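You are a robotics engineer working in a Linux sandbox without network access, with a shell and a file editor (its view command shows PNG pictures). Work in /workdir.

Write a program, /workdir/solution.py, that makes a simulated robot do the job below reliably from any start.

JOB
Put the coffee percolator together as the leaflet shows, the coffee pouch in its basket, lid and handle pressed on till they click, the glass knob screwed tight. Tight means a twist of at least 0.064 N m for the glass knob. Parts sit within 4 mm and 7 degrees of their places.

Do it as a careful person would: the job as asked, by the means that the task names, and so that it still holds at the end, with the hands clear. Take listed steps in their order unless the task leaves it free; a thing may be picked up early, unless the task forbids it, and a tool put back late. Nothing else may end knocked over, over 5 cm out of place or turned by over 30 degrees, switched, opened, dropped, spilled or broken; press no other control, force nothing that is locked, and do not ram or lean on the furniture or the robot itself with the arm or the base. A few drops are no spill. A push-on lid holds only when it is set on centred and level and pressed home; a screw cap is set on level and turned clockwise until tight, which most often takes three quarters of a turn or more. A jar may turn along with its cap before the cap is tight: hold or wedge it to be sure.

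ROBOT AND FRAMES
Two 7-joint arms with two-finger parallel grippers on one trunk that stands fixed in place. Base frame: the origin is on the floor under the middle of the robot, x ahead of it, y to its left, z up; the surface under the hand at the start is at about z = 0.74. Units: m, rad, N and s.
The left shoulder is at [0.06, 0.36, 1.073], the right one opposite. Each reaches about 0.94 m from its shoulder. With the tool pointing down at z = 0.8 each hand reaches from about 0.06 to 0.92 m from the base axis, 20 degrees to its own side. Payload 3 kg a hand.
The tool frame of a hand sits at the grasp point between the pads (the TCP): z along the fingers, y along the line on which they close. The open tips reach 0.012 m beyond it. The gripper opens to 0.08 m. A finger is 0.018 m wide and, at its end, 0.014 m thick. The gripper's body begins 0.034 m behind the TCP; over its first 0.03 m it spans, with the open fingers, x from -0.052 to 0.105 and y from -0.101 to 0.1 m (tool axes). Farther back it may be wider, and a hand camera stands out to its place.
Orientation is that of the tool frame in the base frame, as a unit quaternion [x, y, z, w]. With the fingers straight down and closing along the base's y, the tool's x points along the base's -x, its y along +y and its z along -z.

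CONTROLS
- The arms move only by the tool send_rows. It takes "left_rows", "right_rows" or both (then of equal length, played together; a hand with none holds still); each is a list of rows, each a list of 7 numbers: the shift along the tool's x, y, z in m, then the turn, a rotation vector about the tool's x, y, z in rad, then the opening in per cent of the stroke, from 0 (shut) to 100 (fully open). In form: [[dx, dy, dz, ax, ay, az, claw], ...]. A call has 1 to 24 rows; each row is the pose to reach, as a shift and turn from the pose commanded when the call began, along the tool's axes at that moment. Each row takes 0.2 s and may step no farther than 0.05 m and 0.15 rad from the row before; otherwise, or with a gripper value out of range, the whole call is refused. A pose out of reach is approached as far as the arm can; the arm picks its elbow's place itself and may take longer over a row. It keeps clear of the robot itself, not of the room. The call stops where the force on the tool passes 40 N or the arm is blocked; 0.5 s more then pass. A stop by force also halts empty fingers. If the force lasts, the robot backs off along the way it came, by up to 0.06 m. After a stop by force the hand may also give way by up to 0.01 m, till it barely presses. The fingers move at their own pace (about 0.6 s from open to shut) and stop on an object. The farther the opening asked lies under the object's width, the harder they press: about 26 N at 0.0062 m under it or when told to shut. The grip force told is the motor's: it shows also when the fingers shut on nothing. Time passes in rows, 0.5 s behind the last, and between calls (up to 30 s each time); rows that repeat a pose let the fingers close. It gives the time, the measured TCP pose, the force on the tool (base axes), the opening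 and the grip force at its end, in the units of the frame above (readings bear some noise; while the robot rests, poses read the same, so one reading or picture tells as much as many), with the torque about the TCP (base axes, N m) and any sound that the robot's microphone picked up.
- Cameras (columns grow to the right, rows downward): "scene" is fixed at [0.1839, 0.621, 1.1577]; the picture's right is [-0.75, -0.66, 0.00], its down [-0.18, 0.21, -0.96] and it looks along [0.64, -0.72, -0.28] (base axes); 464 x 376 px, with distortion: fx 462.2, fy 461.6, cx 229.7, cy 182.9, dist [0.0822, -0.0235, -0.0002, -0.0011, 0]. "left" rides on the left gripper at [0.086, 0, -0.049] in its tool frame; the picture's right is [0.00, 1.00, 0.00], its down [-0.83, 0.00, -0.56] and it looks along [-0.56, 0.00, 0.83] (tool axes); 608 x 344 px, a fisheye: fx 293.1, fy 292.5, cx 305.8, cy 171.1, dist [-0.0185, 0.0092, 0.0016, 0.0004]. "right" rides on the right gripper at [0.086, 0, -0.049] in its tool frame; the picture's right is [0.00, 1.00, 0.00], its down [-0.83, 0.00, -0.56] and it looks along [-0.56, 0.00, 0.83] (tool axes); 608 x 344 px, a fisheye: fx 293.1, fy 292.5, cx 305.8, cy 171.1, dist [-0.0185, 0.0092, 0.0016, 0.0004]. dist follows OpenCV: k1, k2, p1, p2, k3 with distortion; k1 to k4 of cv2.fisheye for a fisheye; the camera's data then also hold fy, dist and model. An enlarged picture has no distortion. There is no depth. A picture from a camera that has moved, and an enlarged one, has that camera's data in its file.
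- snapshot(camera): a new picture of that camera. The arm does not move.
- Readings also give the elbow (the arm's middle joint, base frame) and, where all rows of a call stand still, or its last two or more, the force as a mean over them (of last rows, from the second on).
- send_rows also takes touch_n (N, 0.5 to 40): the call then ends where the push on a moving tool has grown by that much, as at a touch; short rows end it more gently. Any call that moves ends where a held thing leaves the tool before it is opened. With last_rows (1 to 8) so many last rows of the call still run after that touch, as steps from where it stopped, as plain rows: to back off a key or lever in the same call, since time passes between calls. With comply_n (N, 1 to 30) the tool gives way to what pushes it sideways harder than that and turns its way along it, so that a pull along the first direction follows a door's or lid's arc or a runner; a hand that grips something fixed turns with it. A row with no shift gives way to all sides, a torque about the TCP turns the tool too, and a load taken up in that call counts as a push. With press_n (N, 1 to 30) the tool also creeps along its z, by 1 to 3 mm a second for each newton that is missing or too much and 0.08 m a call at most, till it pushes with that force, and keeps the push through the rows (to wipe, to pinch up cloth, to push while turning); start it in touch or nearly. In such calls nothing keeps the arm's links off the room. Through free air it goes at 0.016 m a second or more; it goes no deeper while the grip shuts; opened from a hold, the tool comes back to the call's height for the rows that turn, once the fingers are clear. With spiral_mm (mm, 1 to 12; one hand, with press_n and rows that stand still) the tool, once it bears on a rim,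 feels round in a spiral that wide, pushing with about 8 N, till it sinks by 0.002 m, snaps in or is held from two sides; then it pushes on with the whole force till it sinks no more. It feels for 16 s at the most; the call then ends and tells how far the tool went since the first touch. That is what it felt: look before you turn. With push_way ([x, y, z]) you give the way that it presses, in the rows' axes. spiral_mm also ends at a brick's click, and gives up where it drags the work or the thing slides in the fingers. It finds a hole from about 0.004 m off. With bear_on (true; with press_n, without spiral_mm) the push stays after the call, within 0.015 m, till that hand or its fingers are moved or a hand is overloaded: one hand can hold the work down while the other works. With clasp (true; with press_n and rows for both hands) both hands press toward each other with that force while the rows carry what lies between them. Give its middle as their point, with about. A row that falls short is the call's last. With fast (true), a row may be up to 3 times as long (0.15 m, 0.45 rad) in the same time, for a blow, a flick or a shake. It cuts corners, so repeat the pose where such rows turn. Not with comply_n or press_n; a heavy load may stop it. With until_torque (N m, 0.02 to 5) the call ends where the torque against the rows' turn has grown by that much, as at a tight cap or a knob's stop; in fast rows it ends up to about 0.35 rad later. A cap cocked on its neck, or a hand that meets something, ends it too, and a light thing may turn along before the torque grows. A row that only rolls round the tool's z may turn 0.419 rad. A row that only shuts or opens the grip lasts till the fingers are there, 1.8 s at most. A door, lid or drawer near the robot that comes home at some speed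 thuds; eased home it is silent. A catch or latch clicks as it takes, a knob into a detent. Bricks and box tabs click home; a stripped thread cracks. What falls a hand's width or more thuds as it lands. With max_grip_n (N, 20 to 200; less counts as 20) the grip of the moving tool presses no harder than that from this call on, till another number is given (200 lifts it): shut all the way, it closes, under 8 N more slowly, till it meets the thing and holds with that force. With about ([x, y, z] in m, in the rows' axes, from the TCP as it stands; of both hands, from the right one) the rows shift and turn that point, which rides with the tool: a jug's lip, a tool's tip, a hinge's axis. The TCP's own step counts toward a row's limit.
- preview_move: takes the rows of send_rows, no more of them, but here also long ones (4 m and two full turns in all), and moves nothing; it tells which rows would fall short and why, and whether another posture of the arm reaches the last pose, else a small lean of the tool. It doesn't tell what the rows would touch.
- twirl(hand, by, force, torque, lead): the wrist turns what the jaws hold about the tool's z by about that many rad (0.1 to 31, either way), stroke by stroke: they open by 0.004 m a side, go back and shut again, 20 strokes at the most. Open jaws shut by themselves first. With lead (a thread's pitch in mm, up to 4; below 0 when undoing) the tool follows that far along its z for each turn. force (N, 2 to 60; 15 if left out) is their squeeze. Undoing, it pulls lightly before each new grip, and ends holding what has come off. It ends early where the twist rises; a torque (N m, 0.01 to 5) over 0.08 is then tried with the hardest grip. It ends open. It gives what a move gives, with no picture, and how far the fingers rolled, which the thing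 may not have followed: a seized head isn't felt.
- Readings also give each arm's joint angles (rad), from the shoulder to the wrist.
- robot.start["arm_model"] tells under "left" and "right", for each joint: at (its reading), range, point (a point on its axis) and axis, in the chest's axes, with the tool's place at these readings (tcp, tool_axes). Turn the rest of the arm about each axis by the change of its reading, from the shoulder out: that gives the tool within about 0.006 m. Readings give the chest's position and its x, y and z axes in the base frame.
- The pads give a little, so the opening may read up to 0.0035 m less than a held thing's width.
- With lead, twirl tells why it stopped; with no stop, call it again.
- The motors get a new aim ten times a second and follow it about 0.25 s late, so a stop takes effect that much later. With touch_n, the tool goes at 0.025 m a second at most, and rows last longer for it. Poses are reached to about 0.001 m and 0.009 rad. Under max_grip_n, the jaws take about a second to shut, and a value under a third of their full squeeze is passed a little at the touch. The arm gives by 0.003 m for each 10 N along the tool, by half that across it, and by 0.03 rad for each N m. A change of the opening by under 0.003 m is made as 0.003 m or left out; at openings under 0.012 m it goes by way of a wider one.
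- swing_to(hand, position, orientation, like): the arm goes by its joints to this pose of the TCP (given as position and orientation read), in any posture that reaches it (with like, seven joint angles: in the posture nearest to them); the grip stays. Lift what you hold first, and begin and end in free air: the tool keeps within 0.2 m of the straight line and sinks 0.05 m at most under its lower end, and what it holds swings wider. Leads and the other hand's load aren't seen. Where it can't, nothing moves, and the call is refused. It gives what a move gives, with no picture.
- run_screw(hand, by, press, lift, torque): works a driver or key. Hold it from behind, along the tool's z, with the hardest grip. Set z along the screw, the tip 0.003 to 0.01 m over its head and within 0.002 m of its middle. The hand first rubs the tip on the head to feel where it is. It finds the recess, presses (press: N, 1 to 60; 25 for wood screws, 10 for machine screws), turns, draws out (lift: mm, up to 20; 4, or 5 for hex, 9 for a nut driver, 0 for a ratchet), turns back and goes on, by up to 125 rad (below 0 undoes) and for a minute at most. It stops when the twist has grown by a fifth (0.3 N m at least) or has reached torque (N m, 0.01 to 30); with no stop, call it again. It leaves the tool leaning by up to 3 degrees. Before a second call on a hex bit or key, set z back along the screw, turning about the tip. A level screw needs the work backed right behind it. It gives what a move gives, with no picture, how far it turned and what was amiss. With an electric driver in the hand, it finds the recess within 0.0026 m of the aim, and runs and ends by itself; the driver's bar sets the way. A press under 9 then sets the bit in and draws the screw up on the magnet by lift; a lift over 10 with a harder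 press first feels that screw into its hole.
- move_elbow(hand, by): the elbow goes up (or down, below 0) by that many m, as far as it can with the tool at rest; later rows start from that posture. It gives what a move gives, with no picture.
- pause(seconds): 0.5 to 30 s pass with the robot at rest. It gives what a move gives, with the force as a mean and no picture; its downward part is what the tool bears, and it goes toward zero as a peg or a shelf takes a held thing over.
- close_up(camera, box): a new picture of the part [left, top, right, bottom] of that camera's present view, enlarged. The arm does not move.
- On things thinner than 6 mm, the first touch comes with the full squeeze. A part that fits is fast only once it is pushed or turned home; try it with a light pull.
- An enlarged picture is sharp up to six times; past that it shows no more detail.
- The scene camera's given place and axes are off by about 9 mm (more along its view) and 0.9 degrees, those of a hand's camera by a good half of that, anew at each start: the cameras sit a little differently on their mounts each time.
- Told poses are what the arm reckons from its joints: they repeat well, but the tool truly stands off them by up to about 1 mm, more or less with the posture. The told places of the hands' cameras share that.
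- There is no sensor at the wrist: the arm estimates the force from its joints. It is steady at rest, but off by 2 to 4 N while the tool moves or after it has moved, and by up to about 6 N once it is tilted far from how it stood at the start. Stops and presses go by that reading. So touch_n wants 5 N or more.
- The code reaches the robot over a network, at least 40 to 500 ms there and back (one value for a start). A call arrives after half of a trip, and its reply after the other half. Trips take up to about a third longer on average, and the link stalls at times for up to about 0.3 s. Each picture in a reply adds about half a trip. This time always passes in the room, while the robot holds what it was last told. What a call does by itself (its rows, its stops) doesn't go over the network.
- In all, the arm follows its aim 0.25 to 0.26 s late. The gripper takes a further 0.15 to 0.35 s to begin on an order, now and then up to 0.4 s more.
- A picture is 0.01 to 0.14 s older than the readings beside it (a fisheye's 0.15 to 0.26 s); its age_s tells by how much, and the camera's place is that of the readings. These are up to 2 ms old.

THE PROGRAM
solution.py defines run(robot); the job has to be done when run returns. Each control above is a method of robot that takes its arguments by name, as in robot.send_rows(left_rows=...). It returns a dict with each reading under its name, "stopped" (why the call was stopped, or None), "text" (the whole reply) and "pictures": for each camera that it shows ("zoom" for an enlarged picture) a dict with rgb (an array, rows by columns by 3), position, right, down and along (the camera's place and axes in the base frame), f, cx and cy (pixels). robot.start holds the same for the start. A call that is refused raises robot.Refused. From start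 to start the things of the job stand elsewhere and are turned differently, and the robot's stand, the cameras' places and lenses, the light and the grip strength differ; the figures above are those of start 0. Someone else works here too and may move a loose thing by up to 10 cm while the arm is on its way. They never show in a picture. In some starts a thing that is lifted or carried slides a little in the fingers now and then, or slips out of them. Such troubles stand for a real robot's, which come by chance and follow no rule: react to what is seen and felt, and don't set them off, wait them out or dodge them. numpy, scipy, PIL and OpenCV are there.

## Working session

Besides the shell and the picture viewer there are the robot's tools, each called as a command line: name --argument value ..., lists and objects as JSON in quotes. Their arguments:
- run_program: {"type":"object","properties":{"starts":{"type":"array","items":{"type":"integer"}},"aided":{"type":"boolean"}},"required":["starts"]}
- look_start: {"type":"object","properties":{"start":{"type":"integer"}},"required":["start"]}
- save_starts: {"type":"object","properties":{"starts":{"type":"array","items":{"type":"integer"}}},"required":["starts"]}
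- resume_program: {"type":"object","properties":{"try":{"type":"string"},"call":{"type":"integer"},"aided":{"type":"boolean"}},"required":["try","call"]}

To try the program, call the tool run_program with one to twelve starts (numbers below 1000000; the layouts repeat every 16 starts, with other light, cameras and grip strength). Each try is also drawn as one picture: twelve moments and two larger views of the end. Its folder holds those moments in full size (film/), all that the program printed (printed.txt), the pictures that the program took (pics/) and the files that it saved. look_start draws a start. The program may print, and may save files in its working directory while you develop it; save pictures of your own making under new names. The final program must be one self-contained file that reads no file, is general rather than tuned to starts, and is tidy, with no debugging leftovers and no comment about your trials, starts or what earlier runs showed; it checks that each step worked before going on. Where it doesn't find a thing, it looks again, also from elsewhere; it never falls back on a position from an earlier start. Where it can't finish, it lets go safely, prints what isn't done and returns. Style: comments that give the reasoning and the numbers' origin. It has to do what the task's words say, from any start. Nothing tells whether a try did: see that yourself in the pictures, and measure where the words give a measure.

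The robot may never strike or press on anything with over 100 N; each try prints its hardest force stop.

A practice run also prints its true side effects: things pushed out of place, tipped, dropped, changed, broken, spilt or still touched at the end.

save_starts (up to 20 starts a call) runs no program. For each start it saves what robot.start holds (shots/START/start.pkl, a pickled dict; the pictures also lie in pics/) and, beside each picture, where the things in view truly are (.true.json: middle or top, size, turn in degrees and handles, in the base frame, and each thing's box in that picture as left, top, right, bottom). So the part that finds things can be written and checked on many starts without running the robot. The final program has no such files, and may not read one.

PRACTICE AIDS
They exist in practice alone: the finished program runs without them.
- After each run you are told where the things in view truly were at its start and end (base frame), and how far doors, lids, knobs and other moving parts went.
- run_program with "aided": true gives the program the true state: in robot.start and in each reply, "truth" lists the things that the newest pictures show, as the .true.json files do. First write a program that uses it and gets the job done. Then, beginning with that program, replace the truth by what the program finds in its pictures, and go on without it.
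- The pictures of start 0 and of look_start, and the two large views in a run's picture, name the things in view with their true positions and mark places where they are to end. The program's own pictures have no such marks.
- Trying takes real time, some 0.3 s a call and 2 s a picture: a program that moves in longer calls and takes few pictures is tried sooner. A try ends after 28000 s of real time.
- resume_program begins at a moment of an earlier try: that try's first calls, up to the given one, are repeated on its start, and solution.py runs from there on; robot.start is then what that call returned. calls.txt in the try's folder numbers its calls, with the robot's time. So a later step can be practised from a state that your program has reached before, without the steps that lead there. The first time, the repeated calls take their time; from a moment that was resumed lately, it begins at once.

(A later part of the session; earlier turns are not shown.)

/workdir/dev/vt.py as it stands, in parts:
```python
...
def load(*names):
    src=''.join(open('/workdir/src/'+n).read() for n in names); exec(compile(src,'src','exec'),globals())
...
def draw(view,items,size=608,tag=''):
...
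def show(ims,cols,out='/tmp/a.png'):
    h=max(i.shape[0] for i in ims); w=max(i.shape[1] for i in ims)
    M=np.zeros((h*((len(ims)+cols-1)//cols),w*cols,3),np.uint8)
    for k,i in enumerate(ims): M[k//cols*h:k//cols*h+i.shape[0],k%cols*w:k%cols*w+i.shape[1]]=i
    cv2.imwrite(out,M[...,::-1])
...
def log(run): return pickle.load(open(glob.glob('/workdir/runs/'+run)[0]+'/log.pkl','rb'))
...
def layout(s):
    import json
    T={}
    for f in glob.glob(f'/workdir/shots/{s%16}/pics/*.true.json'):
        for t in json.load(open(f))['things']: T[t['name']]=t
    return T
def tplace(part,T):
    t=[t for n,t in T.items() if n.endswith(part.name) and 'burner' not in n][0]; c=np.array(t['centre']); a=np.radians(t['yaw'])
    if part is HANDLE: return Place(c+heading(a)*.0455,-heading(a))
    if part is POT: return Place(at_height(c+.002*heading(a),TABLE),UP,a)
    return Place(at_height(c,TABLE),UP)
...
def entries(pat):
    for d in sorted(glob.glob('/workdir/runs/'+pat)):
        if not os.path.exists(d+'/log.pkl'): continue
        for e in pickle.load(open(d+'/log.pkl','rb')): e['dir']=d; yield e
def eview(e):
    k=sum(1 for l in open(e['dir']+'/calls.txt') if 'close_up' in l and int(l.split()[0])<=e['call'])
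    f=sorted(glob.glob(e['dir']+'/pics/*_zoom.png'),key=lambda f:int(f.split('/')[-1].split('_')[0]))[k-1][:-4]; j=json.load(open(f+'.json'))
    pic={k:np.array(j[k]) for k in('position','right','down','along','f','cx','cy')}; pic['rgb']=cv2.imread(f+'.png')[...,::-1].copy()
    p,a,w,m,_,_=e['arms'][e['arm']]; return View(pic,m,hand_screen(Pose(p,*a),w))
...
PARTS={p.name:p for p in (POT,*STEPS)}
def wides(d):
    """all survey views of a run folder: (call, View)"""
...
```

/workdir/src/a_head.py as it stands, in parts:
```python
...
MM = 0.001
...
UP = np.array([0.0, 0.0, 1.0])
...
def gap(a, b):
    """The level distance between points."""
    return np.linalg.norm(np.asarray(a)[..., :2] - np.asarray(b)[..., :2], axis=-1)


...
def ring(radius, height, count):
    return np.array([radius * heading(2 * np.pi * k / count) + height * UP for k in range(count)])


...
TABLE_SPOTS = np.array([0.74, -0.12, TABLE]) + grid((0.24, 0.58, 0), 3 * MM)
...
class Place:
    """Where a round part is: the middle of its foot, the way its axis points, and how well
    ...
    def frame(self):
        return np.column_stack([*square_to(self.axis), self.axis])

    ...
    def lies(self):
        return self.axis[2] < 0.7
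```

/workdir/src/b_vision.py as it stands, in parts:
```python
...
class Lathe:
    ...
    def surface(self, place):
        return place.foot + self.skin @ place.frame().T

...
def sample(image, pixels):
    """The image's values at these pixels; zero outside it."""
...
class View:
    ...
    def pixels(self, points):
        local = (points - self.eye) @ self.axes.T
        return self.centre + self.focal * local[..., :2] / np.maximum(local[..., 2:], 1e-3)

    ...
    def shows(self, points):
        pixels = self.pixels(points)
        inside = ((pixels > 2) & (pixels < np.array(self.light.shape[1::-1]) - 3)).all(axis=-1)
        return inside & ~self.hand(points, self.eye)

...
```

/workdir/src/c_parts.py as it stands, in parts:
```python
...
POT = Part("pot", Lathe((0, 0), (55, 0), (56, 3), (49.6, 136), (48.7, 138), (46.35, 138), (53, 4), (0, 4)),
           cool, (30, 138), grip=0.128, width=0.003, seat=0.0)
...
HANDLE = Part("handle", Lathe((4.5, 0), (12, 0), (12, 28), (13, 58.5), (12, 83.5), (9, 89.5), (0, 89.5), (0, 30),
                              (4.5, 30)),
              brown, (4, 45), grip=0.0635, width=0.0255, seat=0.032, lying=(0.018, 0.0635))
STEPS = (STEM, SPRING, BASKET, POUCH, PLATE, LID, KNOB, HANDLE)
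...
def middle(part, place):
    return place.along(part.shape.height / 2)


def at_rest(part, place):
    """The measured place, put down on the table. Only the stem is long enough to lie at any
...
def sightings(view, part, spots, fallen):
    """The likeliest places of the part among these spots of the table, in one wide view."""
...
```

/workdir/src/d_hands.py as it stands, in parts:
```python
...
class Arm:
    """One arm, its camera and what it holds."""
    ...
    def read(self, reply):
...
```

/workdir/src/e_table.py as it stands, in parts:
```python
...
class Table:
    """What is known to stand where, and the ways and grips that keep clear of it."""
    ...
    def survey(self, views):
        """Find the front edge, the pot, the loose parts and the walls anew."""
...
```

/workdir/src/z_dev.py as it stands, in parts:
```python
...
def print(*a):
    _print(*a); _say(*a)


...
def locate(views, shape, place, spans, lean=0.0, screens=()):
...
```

```bash
cd /workdir
grep -E "survey|Trouble|picked|set down|FIT|find |END|FINAL" runs/026_start15/dev.txt | cut -c1-260 | head -70
```

```text
[17 31s] survey front 0.531 yaw 74 pot 0.71 (0.655,-0.365) lid 0.98 (0.828,-0.451) basket 0.72 (0.600,0.122) stem 0.70 (0.792,0.066) pouch 0.57 (0.648,0.249) plate 0.91 (0.821,-0.299) knob 0.93 (0.739,-0.120) handle 0.53 (0.853,-0.034) spring 0.49 (0.723,-0.02
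[42 79s]   see find pot m0.84 at [ 0.6585 -0.3614  0.74  ] moved [-0.2 -0.3  0. ] lean 0.0 err [-0.  -0.3  0. ] tilt 0
[45 84s] picked pot right tilt0 roll3 yaw-0 cost0.5 hold [  0.4 -54.3 124.7]
[50 94s] set down at [0.6297 0.0326 0.916 ]
[89 171s] survey front 0.532 yaw 76 pot 0.76 (0.631,-0.015) lid 0.99 (0.830,-0.448) basket 0.77 (0.598,0.126) stem 0.72 (0.793,0.069) pouch 0.54 (0.648,0.255) plate 0.92 (0.824,-0.296) knob 0.98 (0.737,-0.117) handle 0.58 (0.854,-0.031) spring 0.55 (0.720,-0.0
[89 171s] === FIT stem
[95 190s]   see find stem m0.81 at [0.7928 0.0699 0.74  ] moved [-0.3  0.6  0. ] lean 0.0 err [ 0.8 -0.1  0. ] tilt 0
[98 196s] picked stem left tilt0 roll0 yaw-22 cost1.6 hold [ -0.2   0.  131.8]
[112 222s] === FIT spring
[112 222s] Trouble: no hand gets at the spring.
[129 256s] survey front 0.532 yaw 76 pot 0.73 (0.631,-0.015) lid 0.96 (0.830,-0.448) basket 0.77 (0.598,0.126) pouch 0.60 (0.648,0.255) plate 0.94 (0.824,-0.296) knob 0.98 (0.737,-0.117) handle 0.55 (0.855,-0.032) spring 0.55 (0.720,-0.026)
[135 273s]   see find pot m0.67 at [ 0.6307 -0.0151  0.74  ] moved [ 0.1  0.3 -0. ] lean 0.0 err [ 0.3 -0.1 -0. ] tilt 0
[138 278s] picked pot left tilt0 roll3 yaw-33 cost0.5 hold [  0.2 -55.7 125.1]
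[144 286s] set down at [0.6423 0.0088 0.9176]
[144 286s] === FIT spring
[152 305s]   see find spring m0.26 at [ 0.7348 -0.0322  0.74  ] moved [15.2 -6.7 -0. ] lean 0.0 err [38.8 44.8 -0.5] tilt 0
[152 305s] Trouble: the spring is not where it was seen.
[170 343s] survey front 0.532 yaw 74 pot 0.70 (0.616,-0.031) lid 0.99 (0.830,-0.448) basket 0.81 (0.598,0.126) pouch 0.60 (0.648,0.255) plate 0.95 (0.824,-0.296) knob 0.98 (0.737,-0.117) handle 0.62 (0.856,-0.030) spring 0.47 (0.696,-0.077)
[176 363s]   see find pot m0.71 at [ 0.6164 -0.0301  0.74  ] moved [-0.   0.5 -0. ] lean 0.0 err [ 0.9 -0.1 -0. ] tilt 0
[179 368s] picked pot left tilt0 roll3 yaw-35 cost0.5 hold [ -0.3 -54.9 124.8]
[184 380s] set down at [0.6708 0.0409 0.9154]
[184 380s] === FIT spring
[192 399s]   see find spring m0.92 at [ 0.6959 -0.079   0.74  ] moved [ 0.2 -1.7 -0. ] lean 0.0 err [-0.1 -2.  -0.5] tilt 0
[195 405s] picked spring right* tilt26 roll0 yaw114 cost11.7 hold [ 7.5 -0.4 15.6]
[200 412s] set down at [ 0.6746 -0.1657  0.8068]
[205 423s]   see find spring m0.95 at [ 0.6746 -0.1634  0.74  ] moved [-1.3  1.3  0. ] lean 0.0 err [-0.4 -0.4 -0.5] tilt 0
[208 429s] picked spring right tilt0 roll0 yaw-27 cost1.2 hold [ 0.  -0.1 13.8]
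[228 454s] === FIT basket
[235 471s]   see find basket m0.49 at [0.5979 0.1266 0.74  ] moved [0.1 0.3 0. ] lean 0.0 err [ 0.9 -0.4  0. ] tilt 0
[238 477s] picked basket left tilt0 roll0 yaw-68 cost0.2 hold [ 0.5 -0.3 31.4]
[257 500s] === FIT pouch
[263 511s]   see find pouch m0.80 at [0.6485 0.2552 0.74  ] moved [0.2 0.6 0. ] lean 0.0 err [0.5 0.2 0. ] tilt 0
[266 517s] picked pouch left tilt0 roll0 yaw-10 cost0.0 hold [ 0.3  0.1 17.3]
[284 537s] === FIT plate
[291 554s]   see find plate m0.81 at [ 0.8223 -0.2963  0.74  ] moved [-1.5 -0.2  0. ] lean 0.0 err [-0.7 -0.3  0. ] tilt 0
[294 559s] picked plate right tilt0 roll0 yaw5 cost0.9 hold [-0.2  0.3 17.7]
[314 581s] === FIT lid
[319 592s]   see find lid m0.86 at [ 0.83   -0.4474  0.74  ] moved [-0.2  0.5  0. ] lean 0.0 err [-0.  -0.4  0. ] tilt 0
[322 598s] picked lid right tilt0 roll0 yaw-7 cost1.2 hold [ 1.2 -0.1 33.7]
[323 600s] Trouble: the lid is not in the fingers.
[341 637s] survey front 0.532 yaw 78 pot 0.77 (0.646,0.000) lid 0.98 (0.817,-0.413) knob 0.99 (0.737,-0.118) handle 0.56 (0.854,-0.031)
[341 637s] === FIT lid
[345 647s]   see find lid m0.85 at [ 0.8171 -0.4122  0.74  ] moved [-0.4  0.7  0. ] lean 0.0 err [ 0.1 -0.2  0. ] tilt 0
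[348 652s] picked lid right tilt0 roll0 yaw-4 cost0.4 hold [-0.4  0.3 33.8]
[368 680s] === FIT knob
[372 686s]   see find knob m0.98 at [ 0.7369 -0.1176  0.74  ] moved [ 0.1 -0.   0. ] lean 0.0 err [-0.1 -0.6  0.5] tilt 0
[375 693s] picked knob right tilt0 roll0 yaw125 cost0.5 hold [-0.1 -0.1 21.1]
[473 850s] === FIT handle
[478 859s]   see find handle m0.40 at [ 0.8865 -0.005   0.7524] moved [-2.6 -2.2  0.4] lean 1.0 err [-3.9 -3.4 -0.2] tilt 89
[478 859s]   see find handle m0.79 at [ 0.8186 -0.0569  0.7521] moved [-0.5  1.7  0.1] lean 1.1 err [-0.9 -0.8 -0.2] tilt 89
[478 859s] Trouble: no hand gets at the handle.
[496 898s] survey front 0.532 yaw -104 pot 0.64 (0.648,0.001) handle 0.39 (0.857,-0.032)
[496 898s] === FIT handle
[496 898s] Trouble: no hand gets at the handle.
[513 934s] survey front 0.532 yaw -104 pot 0.63 (0.648,0.001) handle 0.42 (0.846,-0.017)
[513 934s] === FIT handle
[513 934s] Trouble: no hand gets at the handle.
[530 969s] survey front 0.532 yaw -104 pot 0.66 (0.648,0.001) handle 0.40 (0.857,-0.032)
[530 969s] === FIT handle
[530 969s] Trouble: no hand gets at the handle.
[547 1005s] survey front 0.532 yaw -104 pot 0.63 (0.648,0.001) handle 0.42 (0.858,-0.034)
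[547 1005s] === FIT handle
[547 1005s] Trouble: no hand gets at the handle.
[564 1041s] survey front 0.532 yaw -104 pot 0.64 (0.648,0.001) handle 0.46 (0.855,-0.033)
[564 1041s] === FIT handle
[569 1053s]   see find handle m0.42 at [ 0.886  -0.0053  0.7526] moved [-4.  -0.8  0.6] lean 2.0 err [-4.5 -3.6 -0.2] tilt 89
[569 1053s]   see find handle m0.77 at [ 0.8186 -0.0569  0.7522] moved [-2.3  4.5  0.2] lean 2.1 err [-0.9 -0.7 -0.2] tilt 89
[569 1053s] Trouble: no hand gets at the handle.
[587 1091s] survey front 0.532 yaw -102 pot 0.63 (0.648,0.001) handle 0.55 (0.858,-0.035)
[587 1091s] === FIT handle
```

```bash
cd /workdir && for s in 11 13; do echo "#### $s"; grep -E "survey|Trouble|picked|set down|FIT|END" runs/026_start$s/dev.txt | cut -c1-240 | head -40; done; cat /tmp/t12.py
```

```text
#### 11
[17 30s] survey front 0.533 yaw -10 pot 0.54 (0.779,-0.158) lid 0.50 (0.727,-0.309) basket 0.70 (0.694,0.083) stem 0.78 (0.852,0.005) pouch 0.67 (0.707,0.253) plate 0.88 (0.570,-0.196) knob 0.52 (0.947,0.171) handle 0.81 (0.687,-0.433) spri
[45 84s] picked pot right tilt0 roll3 yaw16 cost0.5 hold [  0.1 -55.  125.5]
[50 97s] set down at [0.6002 0.0314 0.9171]
[89 173s] survey front 0.532 yaw -6 pot 0.85 (0.616,-0.013) lid 0.95 (0.733,-0.319) basket 0.69 (0.695,0.086) stem 0.72 (0.853,0.009) pouch 0.59 (0.707,0.257) plate 0.94 (0.572,-0.196) knob 0.66 (0.861,-0.426) handle 0.70 (0.694,-0.449) spr
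[89 173s] === FIT stem
[98 198s] picked stem left* tilt34 roll0 yaw-24 cost9.7 hold [ 74.7   0.3 111.8]
[103 206s] set down at [0.7639 0.0294 0.9225]
[111 217s] picked stem left tilt0 roll0 yaw-25 cost1.1 hold [ -0.5  -0.7 131.9]
[130 247s] === FIT spring
[130 247s] Trouble: no hand gets at the spring.
[147 280s] survey front 0.532 yaw -6 pot 0.81 (0.616,-0.013) lid 0.97 (0.734,-0.319) basket 0.69 (0.695,0.086) pouch 0.57 (0.707,0.257) plate 0.93 (0.571,-0.197) knob 0.84 (0.861,-0.426) handle 0.73 (0.694,-0.449) spring 0.42 (0.741,-0.022)
[156 303s] picked pot left tilt0 roll3 yaw-34 cost0.5 hold [  0.9 -55.1 125. ]
[161 310s] set down at [0.6412 0.0407 0.9176]
[161 310s] === FIT spring
[172 334s] picked spring right* tilt-10 roll0 yaw-49 cost11.4 hold [-2.9 -0.2 15.2]
[177 341s] set down at [ 0.7503 -0.0754  0.8043]
[186 361s] picked spring right tilt0 roll0 yaw157 cost0.7 hold [ 0.2 -0.2 14.3]
[202 381s] === FIT basket
[213 405s] picked basket left tilt0 roll0 yaw-128 cost3.5 hold [-0.1  0.4 32. ]
[232 429s] === FIT pouch
[240 444s] picked pouch left tilt0 roll0 yaw-9 cost0.0 hold [ 0.9 -0.5 17.5]
[259 465s] === FIT plate
[269 486s] picked plate right tilt0 roll0 yaw18 cost0.0 hold [-0.3  0.5 16.8]
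[282 502s] === FIT lid
[290 518s] picked lid right tilt0 roll0 yaw3 cost0.0 hold [ 0.9 -0.  33.1]
[307 542s] === FIT knob
[315 558s] picked knob right* tilt18 roll0 yaw-5 cost7.7 hold [ 6.5 -0.3 22.1]
[320 565s] set down at [ 0.8244 -0.4191  0.8115]
[327 576s] picked knob right tilt0 roll0 yaw-4 cost0.9 hold [-0.2 -0.5 20.1]
[422 728s] === FIT handle
[430 747s] picked handle right tilt0 roll0 yaw-101 cost0.5 hold [-63.5  -0.    1.5]
[466 823s] END real 678s cpu 45s
#### 13
[17 31s] survey front 0.536 yaw 116 pot 0.63 (0.742,-0.046) lid 0.98 (0.799,-0.257) basket 0.70 (0.693,0.301) stem 0.74 (0.757,0.126) pouch 0.72 (0.878,0.164) plate 0.85 (0.645,-0.350) knob 0.50 (0.583,-0.099) handle 0.56 (0.757,-0.381) spr
[46 87s] picked pot right tilt0 roll3 yaw25 cost0.5 hold [  0.2 -54.6 124.7]
[51 95s] set down at [0.6202 0.0411 0.9166]
[90 171s] survey front 0.531 yaw 128 pot 0.71 (0.643,0.003) lid 0.98 (0.798,-0.257) basket 0.70 (0.685,0.299) stem 0.73 (0.749,0.123) pouch 0.73 (0.870,0.161) plate 0.83 (0.642,-0.348) knob 0.56 (0.980,0.130) handle 0.76 (0.753,-0.382) spri
[90 171s] === FIT stem
[99 194s] picked stem left tilt0 roll0 yaw-19 cost0.0 hold [ -0.1  -0.1 132. ]
[115 221s] === FIT spring
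[124 235s] picked spring left tilt0 roll0 yaw-63 cost0.2 hold [ 0.2 -0.5 13.6]
[137 253s] === FIT basket
[145 268s] picked basket left tilt0 roll0 yaw-6 cost0.0 hold [-0.7 -0.  31.9]
[159 289s] === FIT pouch
[167 305s] picked pouch left* tilt26 roll0 yaw-14 cost9.0 hold [ 9.   0.3 18. ]
[172 313s] set down at [0.7949 0.1651 0.8089]
[179 324s] picked pouch left tilt0 roll0 yaw-15 cost0.6 hold [ 0.4 -0.7 17.1]
[192 340s] === FIT plate
[201 360s] picked plate right tilt0 roll0 yaw1 cost0.0 hold [ 0.4 -0.1 16.8]
[221 383s] === FIT lid
[229 398s] picked lid right tilt0 roll0 yaw8 cost0.0 hold [ 0.1  0.7 33.3]
[248 424s] === FIT knob
[248 424s] Trouble: no hand gets at the knob.
[266 460s] survey front 0.531 yaw 128 pot 0.55 (0.644,0.003) knob 0.65 (0.581,-0.096) handle 0.56 (0.753,-0.383)
[266 460s] === FIT knob
[276 480s] picked knob right tilt0 roll0 yaw42 cost3.1 hold [-0.2 -0.5 20.6]
[368 632s] === FIT handle
[376 648s] picked handle right tilt0 roll0 yaw-7 cost0.0 hold [-63.7   0.5   1.6]
[412 727s] END real 614s cpu 35s
exec(open('/workdir/dev/vt.py').read())
W=pickle.load(open('/workdir/dev/walls.pkl','rb'))
def desc(g): return 'None' if g is None else '%s%s t%.0f r%.0f y%.0f c%.1f'%(g.arm.name[0],'' if g.direct else '*',np.degrees(g.pose.tilt),np.degrees(g.pose.roll),np.degrees(g.pose.yaw),g.cost)
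def take(tb,part,g):
    a=g.arm; a.pose=g.pose; a.part,a.taken,a.load=part,g.pose,g.pose.inward(tb.skin(part)); a.note_hold(tb.places.pop(part)); return a
for s in range(16):
    T=layout(s); arms=[Arm(FakeRobot,h) for h in('left','right')]; tb=Table(arms); tb.front=.53; t0=time.time()
    for a in arms: a.calibrated=True
    tb.walls=W.get(s,np.zeros((0,3)))
    for part in (POT,)+STEPS: tb.places[part]=tplace(part,T)
    tb.yaw=tb.places[POT].match
    def roomy(t): return all(a.works_at(t.places[POT]) for a in arms) and all((g:=t.grasp(p)) and g.cost<18 for p in STEPS)
    o=[]
    if not roomy(tb):
        g=tb.grasp(POT); o.append('pot '+desc(g)); old=tb.places[POT]; a=take(tb,POT,g); b=tb.berth(a,np.array([.64,0]),roomy)
        tb.places[POT]=at_rest(POT,a.held(b)) if b else old; o.append('-> %s'%(tb.places[POT].foot[:2].round(3) if b else 'NONE')); a.part=None
    o.append('(%.0fs)'%(time.time()-t0))
    for part in STEPS:
        for k in range(3):
            g=tb.grasp(part); o.append(('| '+part.name[:3] if k==0 else '')+' '+desc(g))
            if g is None or g.direct: break
            old=tb.places[part]; a=take(tb,part,g); b=tb.berth(a,middle(part,old),lambda t:(h:=t.grasp(part)) and h.direct and h.cost<2.5); a.part=None
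            tb.places[part]=at_rest(part,a.held(b)) if b else old; o.append('->%.2f'%gap(middle(part,old),middle(part,tb.places[part])) if b else '->NONE')
            if not b: break
        tb.places.pop(part); tb.fitted.append(part)
    print(s,*o,'(%.0fs)'%(time.time()-t0),flush=True)
```

```bash
cd /workdir && cat /tmp/t10.py; echo ----; cat /tmp/t33.py; ls runs | sed 's/_.*//' | uniq -c | tr '\n' ' '; ls dev; du -sh runs; df -h /workdir | tail -1; ls runs/026_start13 | head -20; ls runs/026_start13/pics | head
```

```text
exec(open('/workdir/dev/vt.py').read())
ims=[]; W={}
for d in sorted(glob.glob('runs/016_*')):
    L=pickle.load(open(d+'/log.pkl','rb')); T=L[-1]['all']; V=[mkview(e) for e in L]; t0=time.time(); o=[]
    tb=Table([]); tb.survey(V)
    for part in (POT,)+STEPS:
        tp=tplace(part,T)
        if part not in tb.places: o.append(part.name+' MISSING'); continue
        p=tb.places[part]; e=gap(middle(part,p),middle(part,tp))*1e3
        o.append('%s %.2f %.0f%s'%(part.name[:3],p.match,e,'!!!' if e>13 else ''))
        if part is POT: o.append('yaw%.0f'%np.degrees(wrap(tb.yaw-tp.match)))
        if part is HANDLE: o.append('dir%.0f'%np.degrees(wrap(bearing(p.axis)-bearing(tp.axis))))
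    print(d[-2:],'%.0fs'%(time.time()-t0),'%.3f'%tb.front,' | '.join(o))
    H=Relief(tb.obstacles(),.003).heights; ims.append(cv2.applyColorMap(np.clip(H*950,0,255).astype(np.uint8),cv2.COLORMAP_JET).transpose(1,0,2)[::-1,::-1,::-1][:240].copy()); W[int(d[-2:])%16]=tb.walls
    cv2.putText(ims[-1],d[-2:],(5,230),0,.7,(255,255,255))
show(ims,3); pickle.dump(W,open('/workdir/dev/walls.pkl','wb'))
----
exec(open('/workdir/dev/vt.py').read())
W=wides('026_start8'); print([c for c,v in W][:24])
ims=[]
for c,v in W[8:16]:
    im=draw(v,[],380,str(c))
    for p,col in (((.639,.02,.75),(255,0,0)),((.725,.143,.75),(255,255,0)),((.98,-.124,.75),(255,255,0))):
        u=v.pixels(np.array(p))*380/v.picture['rgb'].shape[1]; cv2.circle(im,tuple(u.astype(int).tolist()),10,col,1)
    ims.append(im)
show(ims,4)
      1 002       1 003       1 004       1 005       1 006       1 007       1 008       1 009       1 010       1 011       1 012       1 013       1 014       4 015      12 016       1 017       1 018       6 019      12 020       6 021       1 022       1 023       1 024       1 025      12 026       1 027       1 028       1 029 base0.py
collect.py
dims.py
e1.py
e2.py
e3.py
e4.py
e5.py
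e6.py
e7.py
e8.py
ed.py
mkres.py
mounts.pkl
vt.py
walls.pkl
x1.py
x_h.py
x_slip.py
2.0G	runs
/dev/vda        252G  3.4G   78G   5% /
calls.txt
dev.txt
film
film.png
log.pkl
pics
printed.txt
see_043_001_find_pot.jpg
see_096_002_find_stem.jpg
see_102_003_measure_load_stem.jpg
see_103_004_find_pot_pot.jpg
see_114_005_find_pot_pot.jpg
see_115_006_is_seated_stem.jpg
see_119_007_find_spring.jpg
see_127_008_measure_load_spring.jpg
see_128_009_find_pot_pot.jpg
see_129_010_aim_stem.jpg
see_136_011_find_pot_pot.jpg
see_137_012_is_seated_spring.jpg
see_142_013_find_basket.jpg
000_left.json
000_left.png
000_right.json
000_right.png
000_scene.json
000_scene.png
007_zoom.json
007_zoom.png
011_zoom.json
011_zoom.png
```

```bash
cd /workdir && cat > dev/mksv.py <<'EOF'
"""collect the survey view sets of runs (with the truth where known) into dev/sv.pkl"""
exec(open('/workdir/dev/vt.py').read())
out=[]
for d in sorted(glob.glob('/workdir/runs/02[16]_*')):
    run=os.path.basename(d); s=int(run.split('start')[1]); T=layout(s); W=wides(run)
    L=pickle.load(open(d+'/log.pkl','rb')); txt=open(d+'/dev.txt').read().split('\n')
    fitted=[]; last=0; prev=[]
    for l in txt:
        m=re.match(r'\[(\d+) \d+s\] (.*)',l)
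        if not m: continue
        c,rest=int(m.group(1)),m.group(2)
        k=re.match(r'seated (\w+) True',rest)
        if k and k.group(1) not in fitted: fitted.append(k.group(1))
        if rest.startswith('survey'):
            V=[(cc,v) for cc,v in W if last<cc<=c]; last=c
            if len(V)!=4: continue
            tr={}
            for p in (POT,*STEPS):
                if p.name in fitted: continue
                # truth: the next look at it with truth, else the last one, else the layout
                nxt=[e for e in L if e['name']==p.name and e['truth'] and e['call']>c and e['who'] in('find','find_pot')]
                lay=middle(p,tplace(p,T))
                tr[p.name]=[lay]+([np.array(nxt[0]['truth']['centre'])] if nxt else [])
            out.append(dict(run=run,call=c,fitted=list(fitted),truth=tr,line=rest,
                views=[(v.picture,[w for cc2,w in W if cc2==cc][0].eye,cc) for cc,v in V]))
    print(run,sum(o['run']==run for o in out),flush=True)
pickle.dump([{k:v for k,v in o.items() if k!='views'}|{'calls':[x[2] for x in o['views']]} for o in out],open('/workdir/dev/sv.pkl','wb'))
EOF
python3 dev/mksv.py
```

```text
021_start0 3
021_start1 2
021_start2 3
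021_start3 2
021_start4 8
021_start5 2
026_start10 3
026_start11 3
026_start12 2
026_start13 3
026_start14 2
026_start15 16
026_start3 2
026_start4 2
026_start6 5
026_start7 13
026_start8 13
026_start9 2
```

```bash
cd /workdir && cat > dev/svtest.py <<'EOF'
"""svtest.py [k n]: run the survey on the saved view sets and compare with the truth"""
exec(open('/workdir/dev/vt.py').read())
k,n=(int(sys.argv[1]),int(sys.argv[2])) if len(sys.argv)>2 else (0,1)
S=pickle.load(open('/workdir/dev/sv.pkl','rb')); cache={}; cnt={}
for o in S:
    cnt[o['run']]=cnt.get(o['run'],0)+1; o['n']=cnt[o['run']]
S=[o for o in S if o['n']<=5]
runs=sorted({o['run'] for o in S})[k::n]
for run in runs:
    W=dict(wides(run))
    for o in S:
        if o['run']!=run: continue
        tb=Table([Arm(FakeRobot,h) for h in('left','right')]); tb.fitted=[PARTS[x] for x in o['fitted']]; t0=time.time()
        tb.survey([W[c] for c in o['calls']]); out=[]
        for name,trs in o['truth'].items():
            p=PARTS[name]
            if p not in tb.places: out.append(name+' MISSING'); continue
            q=tb.places[p]; e=min(gap(middle(p,q),t) for t in trs)*1e3
            out.append('%s %.2f%s'%(name[:3],q.match,' !!!(%.3f,%.3f)%s'%(*middle(p,q)[:2],'L'*bool(q.lies())) if e>16 else ''))
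        print(run[:3]+run[9:],o['call'],'%.0fs'%(time.time()-t0),' | '.join(out),flush=True)
EOF
(python3 dev/svtest.py 0 2 > /tmp/sv0.txt & python3 dev/svtest.py 1 2 > /tmp/sv1.txt; wait); sort /tmp/sv0.txt /tmp/sv1.txt
```

```text
0210 141 5s pot 0.81 | spr 0.50 | bas 0.68 | pou 0.79 | pla 0.82 | lid 0.94 | kno 0.95 | han 0.81
0210 17 7s pot 0.75 | ste 0.79 | spr 0.61 | bas 0.69 | pou 0.75 | pla 0.85 | lid 0.94 | kno 0.94 | han 0.83
0210 90 6s pot 0.79 | ste 0.79 | spr 0.61 | bas 0.68 | pou 0.78 | pla 0.86 | lid 0.95 | kno 0.94 | han 0.83
0211 17 6s pot 0.66 | ste 0.69 | spr 0.57 | bas 0.66 | pou 0.71 | pla 0.87 | lid 0.80 | kno 0.98 | han 0.70
0211 92 5s pot 0.67 | ste 0.62 | spr 0.57 | bas 0.73 | pou 0.60 | pla 0.85 | lid 0.91 | kno 0.98 | han 0.87
0212 17 7s pot 0.66 | ste 0.67 | spr 0.57 | bas 0.80 | pou 0.59 | pla 0.70 | lid 0.90 | kno 0.98 | han 0.57
0212 229 3s pot 0.63 | pla 0.89 | lid 0.93 | kno 0.98 | han 0.74
0212 90 4s pot 0.69 | ste 0.79 | spr 0.58 | bas 0.82 | pou 0.55 | pla 0.80 | lid 0.92 | kno 0.98 | han 0.67
0213 17 5s pot 0.55 | ste 0.81 | spr 0.57 | bas 0.69 | pou 0.61 | pla 0.85 | lid 0.97 | kno 0.72 | han 0.56
0213 92 13s pot 0.71 | ste 0.81 | spr 0.59 | bas 0.73 | pou 0.58 | pla 0.89 | lid 0.97 | kno 0.54 !!!(0.853,-0.621)L | han 0.74
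0214 17 5s pot 0.59 | ste 0.74 | spr 0.54 | bas 0.74 | pou 0.66 | pla 0.82 | lid 0.91 | kno 0.95 | han 0.39
0214 233 4s pot 0.68 | pla 0.84 | lid 0.94 | kno 0.95 | han 0.33
0214 410 2s pot 0.55 !!!(0.621,0.098) | han 0.93
0214 436 2s pot 0.56 !!!(0.621,0.098) | han 0.83
0214 88 5s pot 0.79 | ste 0.80 | spr 0.57 | bas 0.82 | pou 0.61 | pla 0.81 | lid 0.93 | kno 0.95 | han 0.36
0215 17 5s pot 0.49 | ste 0.73 | spr 0.57 | bas 0.67 | pou 0.56 | pla 0.89 | lid 0.94 | kno 0.85 | han 0.76
0215 89 5s pot 0.77 | ste 0.65 | spr 0.57 | bas 0.52 | pou 0.56 | pla 0.95 | lid 0.98 | kno 0.98 | han 0.88
02610 17 5s pot 0.56 | ste 0.71 | spr 0.66 | bas 0.57 | pou 0.45 | pla 0.88 | lid 0.94 | kno 0.88 | han 0.74
02610 176 4s pot 0.68 | bas 0.84 | pou 0.63 | pla 0.89 | lid 0.96 | kno 0.91 | han 0.78
02610 89 5s pot 0.70 | ste 0.67 | spr 0.59 | bas 0.72 | pou 0.66 | pla 0.89 | lid 0.96 | kno 0.91 | han 0.78
02611 147 4s pot 0.81 | spr 0.42 | bas 0.69 | pou 0.57 | pla 0.93 | lid 0.97 | kno 0.84 | han 0.73
02611 17 5s pot 0.58 | ste 0.78 | spr 0.55 | bas 0.70 | pou 0.67 | pla 0.88 | lid 0.50 | kno 0.44 | han 0.81 !!!(0.687,-0.433)L
02611 89 5s pot 0.85 | ste 0.72 | spr 0.44 | bas 0.69 | pou 0.59 | pla 0.94 | lid 0.95 | kno 0.80 | han 0.70
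02612 17 4s pot 0.75 | ste 0.80 | spr 0.50 | bas 0.78 | pou 0.62 | pla 0.84 | lid 0.97 | kno 0.99 | han 0.93
02612 78 6s pot 0.71 | ste 0.81 | spr 0.54 | bas 0.79 | pou 0.55 | pla 0.85 | lid 0.96 | kno 0.99 | han 0.93
02613 17 5s pot 0.63 | ste 0.74 | spr 0.59 | bas 0.70 | pou 0.54 | pla 0.85 | lid 0.98 | kno 0.50 | han 0.56
02613 266 2s pot 0.55 !!!(0.644,0.003) | kno 0.65 | han 0.56
02613 90 5s pot 0.71 | ste 0.73 | spr 0.54 | bas 0.70 | pou 0.66 | pla 0.83 | lid 0.98 | kno 0.51 | han 0.75
02614 17 4s pot 0.62 | ste 0.75 | spr 0.77 | bas 0.75 | pou 0.54 | pla 0.88 | lid 0.89 | kno 0.96 | han 0.77
02614 91 4s pot 0.70 | ste 0.76 | spr 0.60 | bas 0.70 | pou 0.64 | pla 0.86 | lid 0.94 | kno 0.96 | han 0.55
02615 129 4s pot 0.73 | spr 0.55 | bas 0.77 | pou 0.59 | pla 0.94 | lid 0.96 | kno 0.98 | han 0.55
02615 17 6s pot 0.71 | ste 0.70 | spr 0.49 | bas 0.72 | pou 0.57 | pla 0.91 | lid 0.98 | kno 0.93 | han 0.53
02615 170 7s pot 0.70 | spr 0.47 | bas 0.80 | pou 0.60 | pla 0.95 | lid 0.99 | kno 0.98 | han 0.74
02615 341 3s pot 0.77 | lid 0.98 | kno 0.99 | han 0.56
02615 89 5s pot 0.76 | ste 0.72 | spr 0.55 | bas 0.77 | pou 0.53 | pla 0.92 | lid 0.99 | kno 0.98 | han 0.59
0263 17 4s pot 0.57 | ste 0.83 | spr 0.55 | bas 0.67 | pou 0.67 | pla 0.85 | lid 0.97 | kno 0.71 | han 0.58
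0263 93 12s pot 0.71 | ste 0.82 | spr 0.63 | bas 0.73 | pou 0.50 | pla 0.88 | lid 0.98 | kno 0.63 !!!(0.851,-0.623)L | han 0.69
0264 17 5s pot 0.59 | ste 0.75 | spr 0.57 | bas 0.75 | pou 0.66 | pla 0.82 | lid 0.92 | kno 0.95 | han 0.36
0264 88 5s pot 0.82 | ste 0.77 | spr 0.59 | bas 0.80 | pou 0.54 | pla 0.81 | lid 0.94 | kno 0.95 | han 0.56
0266 133 4s pot 0.69 | spr 0.63 | bas 0.73 | pou 0.60 | pla 0.89 | lid 0.98 | kno 0.98 | han 0.64
0266 17 5s pot 0.64 | ste 0.63 | spr 0.47 | bas 0.62 | pou 0.69 | pla 0.91 | lid 0.97 | kno 0.98 | han 0.66
0266 202 4s pot 0.75 | pou 0.54 | pla 0.89 | lid 0.97 | kno 0.98 | han 0.63
0266 427 3s pot 0.57 | han 0.76
0266 80 7s pot 0.69 | ste 0.73 | spr 0.55 | bas 0.71 | pou 0.68 | pla 0.90 | lid 0.97 | kno 0.98 | han 0.62
0267 17 6s pot 0.57 | ste 0.48 | spr 0.60 | bas 0.57 | pou 0.64 | pla 0.87 | lid 0.95 | kno 0.95 | han 0.55
0267 428 3s pot 0.57 !!!(0.672,-0.013) | han 0.69
0267 445 2s pot 0.58 !!!(0.672,-0.013) | han 0.67
0267 462 2s pot 0.59 !!!(0.672,-0.013) | han 0.89
0267 89 6s pot 0.72 | ste 0.55 | spr 0.52 | bas 0.80 | pou 0.56 | pla 0.88 | lid 0.95 | kno 0.90 | han 0.67
0268 143 6s pot 0.71 | spr 0.71 !!!(0.725,0.143)L | bas 0.84 | pou 0.74 | pla 0.83 | lid 0.96 | kno 0.74 | han 0.76
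0268 17 5s pot 0.76 | ste 0.71 | spr 0.66 | bas 0.83 | pou 0.74 | pla 0.84 | lid 0.95 | kno 0.75 | han 0.74
0268 193 6s pot 0.72 | spr 0.68 !!!(0.703,0.156)L | bas 0.87 | pou 0.71 | pla 0.83 | lid 0.98 | kno 0.75 | han 0.76
0268 234 6s pot 0.75 | spr 0.73 !!!(0.980,-0.124)L | bas 0.62 !!!(0.630,0.181) | pou 0.73 | pla 0.85 | lid 0.97 | kno 0.71 | han 0.74
0268 78 5s pot 0.71 | ste 0.74 | spr 0.58 | bas 0.80 | pou 0.70 | pla 0.82 | lid 0.96 | kno 0.75 | han 0.73
0269 17 5s pot 0.68 | ste 0.71 | spr 0.60 | bas 0.80 | pou 0.65 | pla 0.87 | lid 0.90 | kno 0.98 | han 0.71
0269 92 5s pot 0.79 | ste 0.74 | spr 0.73 | bas 0.79 | pou 0.57 | pla 0.88 | lid 0.89 | kno 0.98 | han 0.64
```

```bash
cd /workdir && cat > dev/svshow.py <<'EOF'
"""svshow.py run:call:part ...: the four views with the true place ringed and the sightings' scores"""
exec(open('/workdir/dev/vt.py').read())
S=pickle.load(open('/workdir/dev/sv.pkl','rb')); ims=[]
for a in sys.argv[1:]:
    run,call,name=a.split(':'); o=[o for o in S if o['run']==run and o['call']==int(call)][0]; W=dict(wides(run)); part=PARTS[name]
    for c in o['calls']:
        v=W[c]; im=draw(v,[],400,a); k=400/v.picture['rgb'].shape[1]
        for t in o['truth'][name][-1:]:
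            cv2.circle(im,tuple((v.pixels(t)*k).astype(int).tolist()),16,(255,0,0),1)
        for q in sightings(v,part,TABLE_SPOTS[TABLE_SPOTS[:,0]>.53],True):
            u=(v.pixels(middle(part,q))*k).astype(int).tolist(); cv2.putText(im,'%.2f%s'%(q.match,'L'*bool(q.lies())),(u[0]+8,u[1]-8),0,.45,(0,255,0)); cv2.circle(im,tuple(u),2,(0,255,0),-1)
        ims.append(im)
show(ims,4)
EOF
python3 dev/svshow.py 026_start3:93:knob 026_start13:90:knob 021_start4:88:handle
```

```text
(no output)
```

View /tmp/a.png

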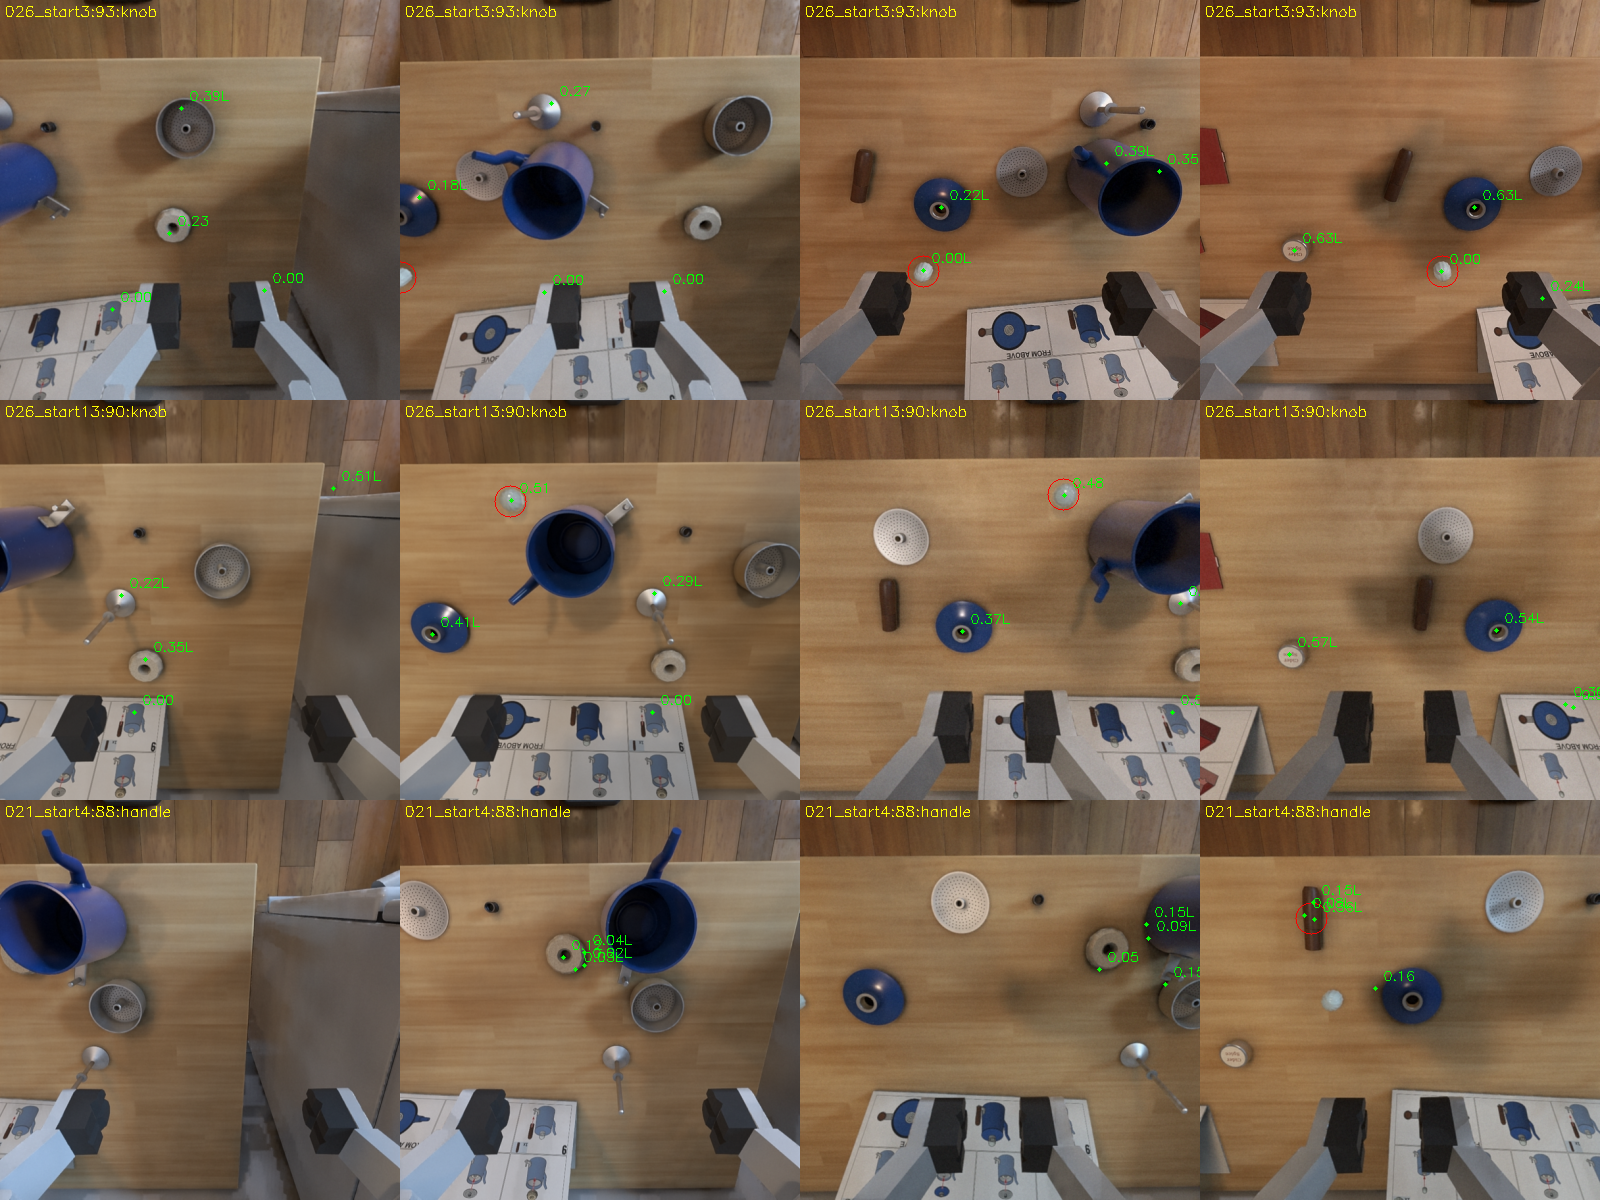

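```bash
cd /workdir && cat > /tmp/t40.py <<'EOF'
exec(open('/workdir/dev/vt.py').read())
S=pickle.load(open('/workdir/dev/sv.pkl','rb')); cnt={}; R={}
ims=[]
for o in S:
    cnt[o['run']]=cnt.get(o['run'],0)+1
    if cnt[o['run']]!=2: continue
    W=dict(wides(o['run'])); T=layout(int(o['run'].split('start')[1]))
    for part in STEPS:
        tp=at_rest(part,tplace(part,T)); row=[]
        for c in o['calls']:
            v=W[c]; v.hand=lambda p,e: np.zeros(p.shape[:-1],bool)
            if not v.shows(part.shape.surface(tp)).all(): continue
            q=locate([v],part.shape,tp,(.012,.012,.003),.1*tp.lies())
            circle=ring(*np.array(part.face)*MM,10)
            if part is HANDLE: circle+=np.outer(np.linspace(-35,35,10)*MM,UP)
            px=v.pixels(q.foot+circle@q.frame().T); col=[sample(p.astype(np.float32),px) for p in v.colours]
            sh=sample(part.colour(*v.colours).astype(np.float32),px).mean()
            row.append((q.match,sh,*[np.median(c) for c in col]))
        if row: R.setdefault(part.name,[]).append((o['run'],max(row,key=lambda r:r[0]*r[1]),len(row)))
for n,rows in R.items():
    print(n)
    rows.sort(key=lambda r:r[1][0]*r[1][1])
    for r in rows[:4]+rows[-1:]: print('   ',r[0],np.round(r[1],2),r[2])
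EOF
python3 /tmp/t40.py; grep -h "see find " runs/02[16]_*/dev.txt | awk '{print $5,$6}' | sed 's/m//' | sort -k1,1 -k2,2n | awk '{a[$1]=a[$1]" "$2} END{for(k in a) print k,a[k]}'
```

```text
stem
    021_start1 [ 0.57  1.   -0.05 -0.47 -0.15] 1
    021_start5 [ 0.72  0.9   0.09 -0.4  -0.14] 2
    026_start7 [ 0.68  1.    0.02 -0.34 -0.13] 2
    026_start10 [ 0.7   1.   -0.   -0.45 -0.16] 2
    026_start12 [ 0.84  1.   -0.04 -0.47 -0.19] 2
spring
    026_start11 [ 0.53  0.94 -1.13 -0.35 -0.12] 3
    026_start7 [ 0.52  0.99 -1.24 -0.36 -0.1 ] 3
    026_start12 [ 0.54  1.   -1.19 -0.28 -0.12] 2
    026_start15 [ 0.55  1.   -0.93 -0.44 -0.16] 3
    026_start9 [ 0.76  1.   -0.82 -0.4  -0.14] 2
basket
    026_start13 [ 0.68  1.    0.07 -0.42 -0.16] 1
    021_start5 [ 0.69  1.   -0.02 -0.36 -0.12] 1
    026_start11 [ 0.69  1.    0.19 -0.46 -0.17] 2
    026_start14 [ 0.7   1.   -0.13 -0.33 -0.11] 2
    021_start0 [ 0.85  1.   -0.21 -0.42 -0.17] 3
pouch
    026_start15 [ 0.55  1.    0.28 -0.43 -0.18] 2
    026_start11 [ 0.59  1.    0.38 -0.45 -0.18] 2
    021_start5 [ 0.59  1.    0.39 -0.42 -0.18] 2
    021_start2 [ 0.6   1.    0.27 -0.35 -0.13] 2
    021_start0 [ 0.79  1.    0.28 -0.28 -0.11] 2
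plate
    026_start4 [ 0.81  1.    0.11 -0.63 -0.26] 2
    021_start2 [ 0.81  1.    0.05 -0.44 -0.17] 2
    021_start4 [ 0.81  1.    0.11 -0.63 -0.26] 2
    026_start8 [ 0.83  1.    0.2  -0.41 -0.15] 2
    021_start5 [ 0.95  1.    0.02 -0.46 -0.18] 2
lid
    026_start9 [ 0.9   1.   -0.34 -1.34 -0.55] 2
    021_start1 [ 0.91  1.   -0.32 -1.35 -0.53] 2
    021_start2 [ 0.92  1.   -0.33 -1.33 -0.57] 3
    021_start4 [ 0.95  1.   -0.24 -1.17 -0.44] 2
    021_start3 [ 0.99  1.   -0.45 -1.21 -0.49] 2
knob
    026_start13 [ 0.65  1.    0.19 -0.58 -0.27] 2
    026_start8 [ 0.78  1.    0.25 -0.54 -0.25] 2
    026_start11 [ 0.84  1.    0.26 -0.53 -0.23] 2
    026_start7 [ 0.94  1.    0.34 -0.59 -0.27] 2
    026_start12 [ 0.99  1.    0.54 -0.63 -0.29] 2
handle
    021_start4 [ 0.68  1.   -0.5  -0.03  0.08] 1
    026_start14 [ 0.69  1.   -0.58  0.12  0.15] 2
    026_start9 [ 0.7   1.   -0.59  0.15  0.16] 3
    026_start15 [ 0.78  0.91 -0.6  -0.03  0.07] 3
    026_start12 [ 0.95  1.   -0.55 -0.02  0.09] 2
basket  0.49 0.52 0.52 0.53 0.54 0.55 0.57 0.62 0.63 0.63 0.65 0.65 0.68 0.70 0.76 0.77 0.81 0.84 0.87 0.87 0.89 0.89
lid  0.70 0.71 0.74 0.79 0.79 0.79 0.80 0.81 0.83 0.83 0.83 0.84 0.84 0.85 0.85 0.85 0.86 0.86 0.87
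plate  0.10 0.15 0.46 0.48 0.48 0.52 0.53 0.56 0.57 0.57 0.57 0.57 0.58 0.62 0.62 0.62 0.64 0.72 0.81
pot  0.53 0.54 0.60 0.67 0.68 0.68 0.70 0.71 0.71 0.71 0.72 0.73 0.73 0.75 0.75 0.75 0.75 0.75 0.76 0.76 0.76 0.76 0.77 0.78 0.78 0.78 0.78 0.78 0.79 0.84
knob  0.92 0.95 0.96 0.96 0.97 0.98 0.98 0.98 0.98 0.98 0.98 0.98 0.98 0.98 0.98 0.98 0.98 0.99 0.99 0.99
spring  0.19 0.20 0.20 0.21 0.21 0.25 0.25 0.25 0.25 0.26 0.26 0.26 0.26 0.31 0.31 0.92 0.92 0.92 0.92 0.92 0.93 0.93 0.93 0.93 0.93 0.93 0.93 0.94 0.94 0.94 0.94 0.94 0.94 0.94 0.94 0.95 0.95 0.95 0.95 0.95 0.96 0.97 0.97
pouch  0.69 0.70 0.72 0.72 0.73 0.73 0.73 0.74 0.75 0.75 0.76 0.77 0.77 0.77 0.78 0.78 0.80 0.81 0.82 0.82 0.83 0.86
handle  0.27 0.27 0.29 0.29 0.30 0.32 0.32 0.33 0.34 0.34 0.35 0.36 0.37 0.37 0.39 0.39 0.39 0.39 0.40 0.40 0.40 0.41 0.41 0.41 0.41 0.41 0.41 0.42 0.42 0.42 0.42 0.43 0.43 0.43 0.44 0.45 0.46 0.46 0.47 0.48 0.60 0.62 0.63 0.66 0.67 0.71 0.72 0.74 0.74 0.75 0.76 0.76 0.77 0.77 0.77 0.77 0.77 0.78 0.79 0.79 0.80 0.80 0.80 0.80 0.80 0.80 0.80 0.81 0.81 0.81 0.81 0.82 0.82 0.82 0.82 0.84 0.84 0.85 0.85 0.86
ste  m0.60 m0.75 m0.76 m0.79 m0.79 m0.81 m0.82 m0.83 m0.83 m0.84 m0.84 m0.84 m0.84 m0.85 m0.85 m0.85 m0.86 m0.87 m0.87 m0.88 m0.89 m0.90
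```

```bash
cd /workdir && cat > /tmp/t41.py <<'EOF'
exec(open('/workdir/dev/vt.py').read())
E=[e for e in entries('02[16]_*') if e['who']=='find' and e['name'] in('plate','basket') and .4<e['found'][2]<.55]
ims=[]
for e in sorted(E,key=lambda e:e['found'][2])[:8]:
    v=eview(e); ims.append(draw(v,[(PARTS[e['name']].shape,Place(*e['found']))],400,'%s %s %.2f'%(e['dir'][-11:],e['name'],e['found'][2])))
show(ims,4)
EOF
python3 /tmp/t41.py
```

```text
(no output)
```

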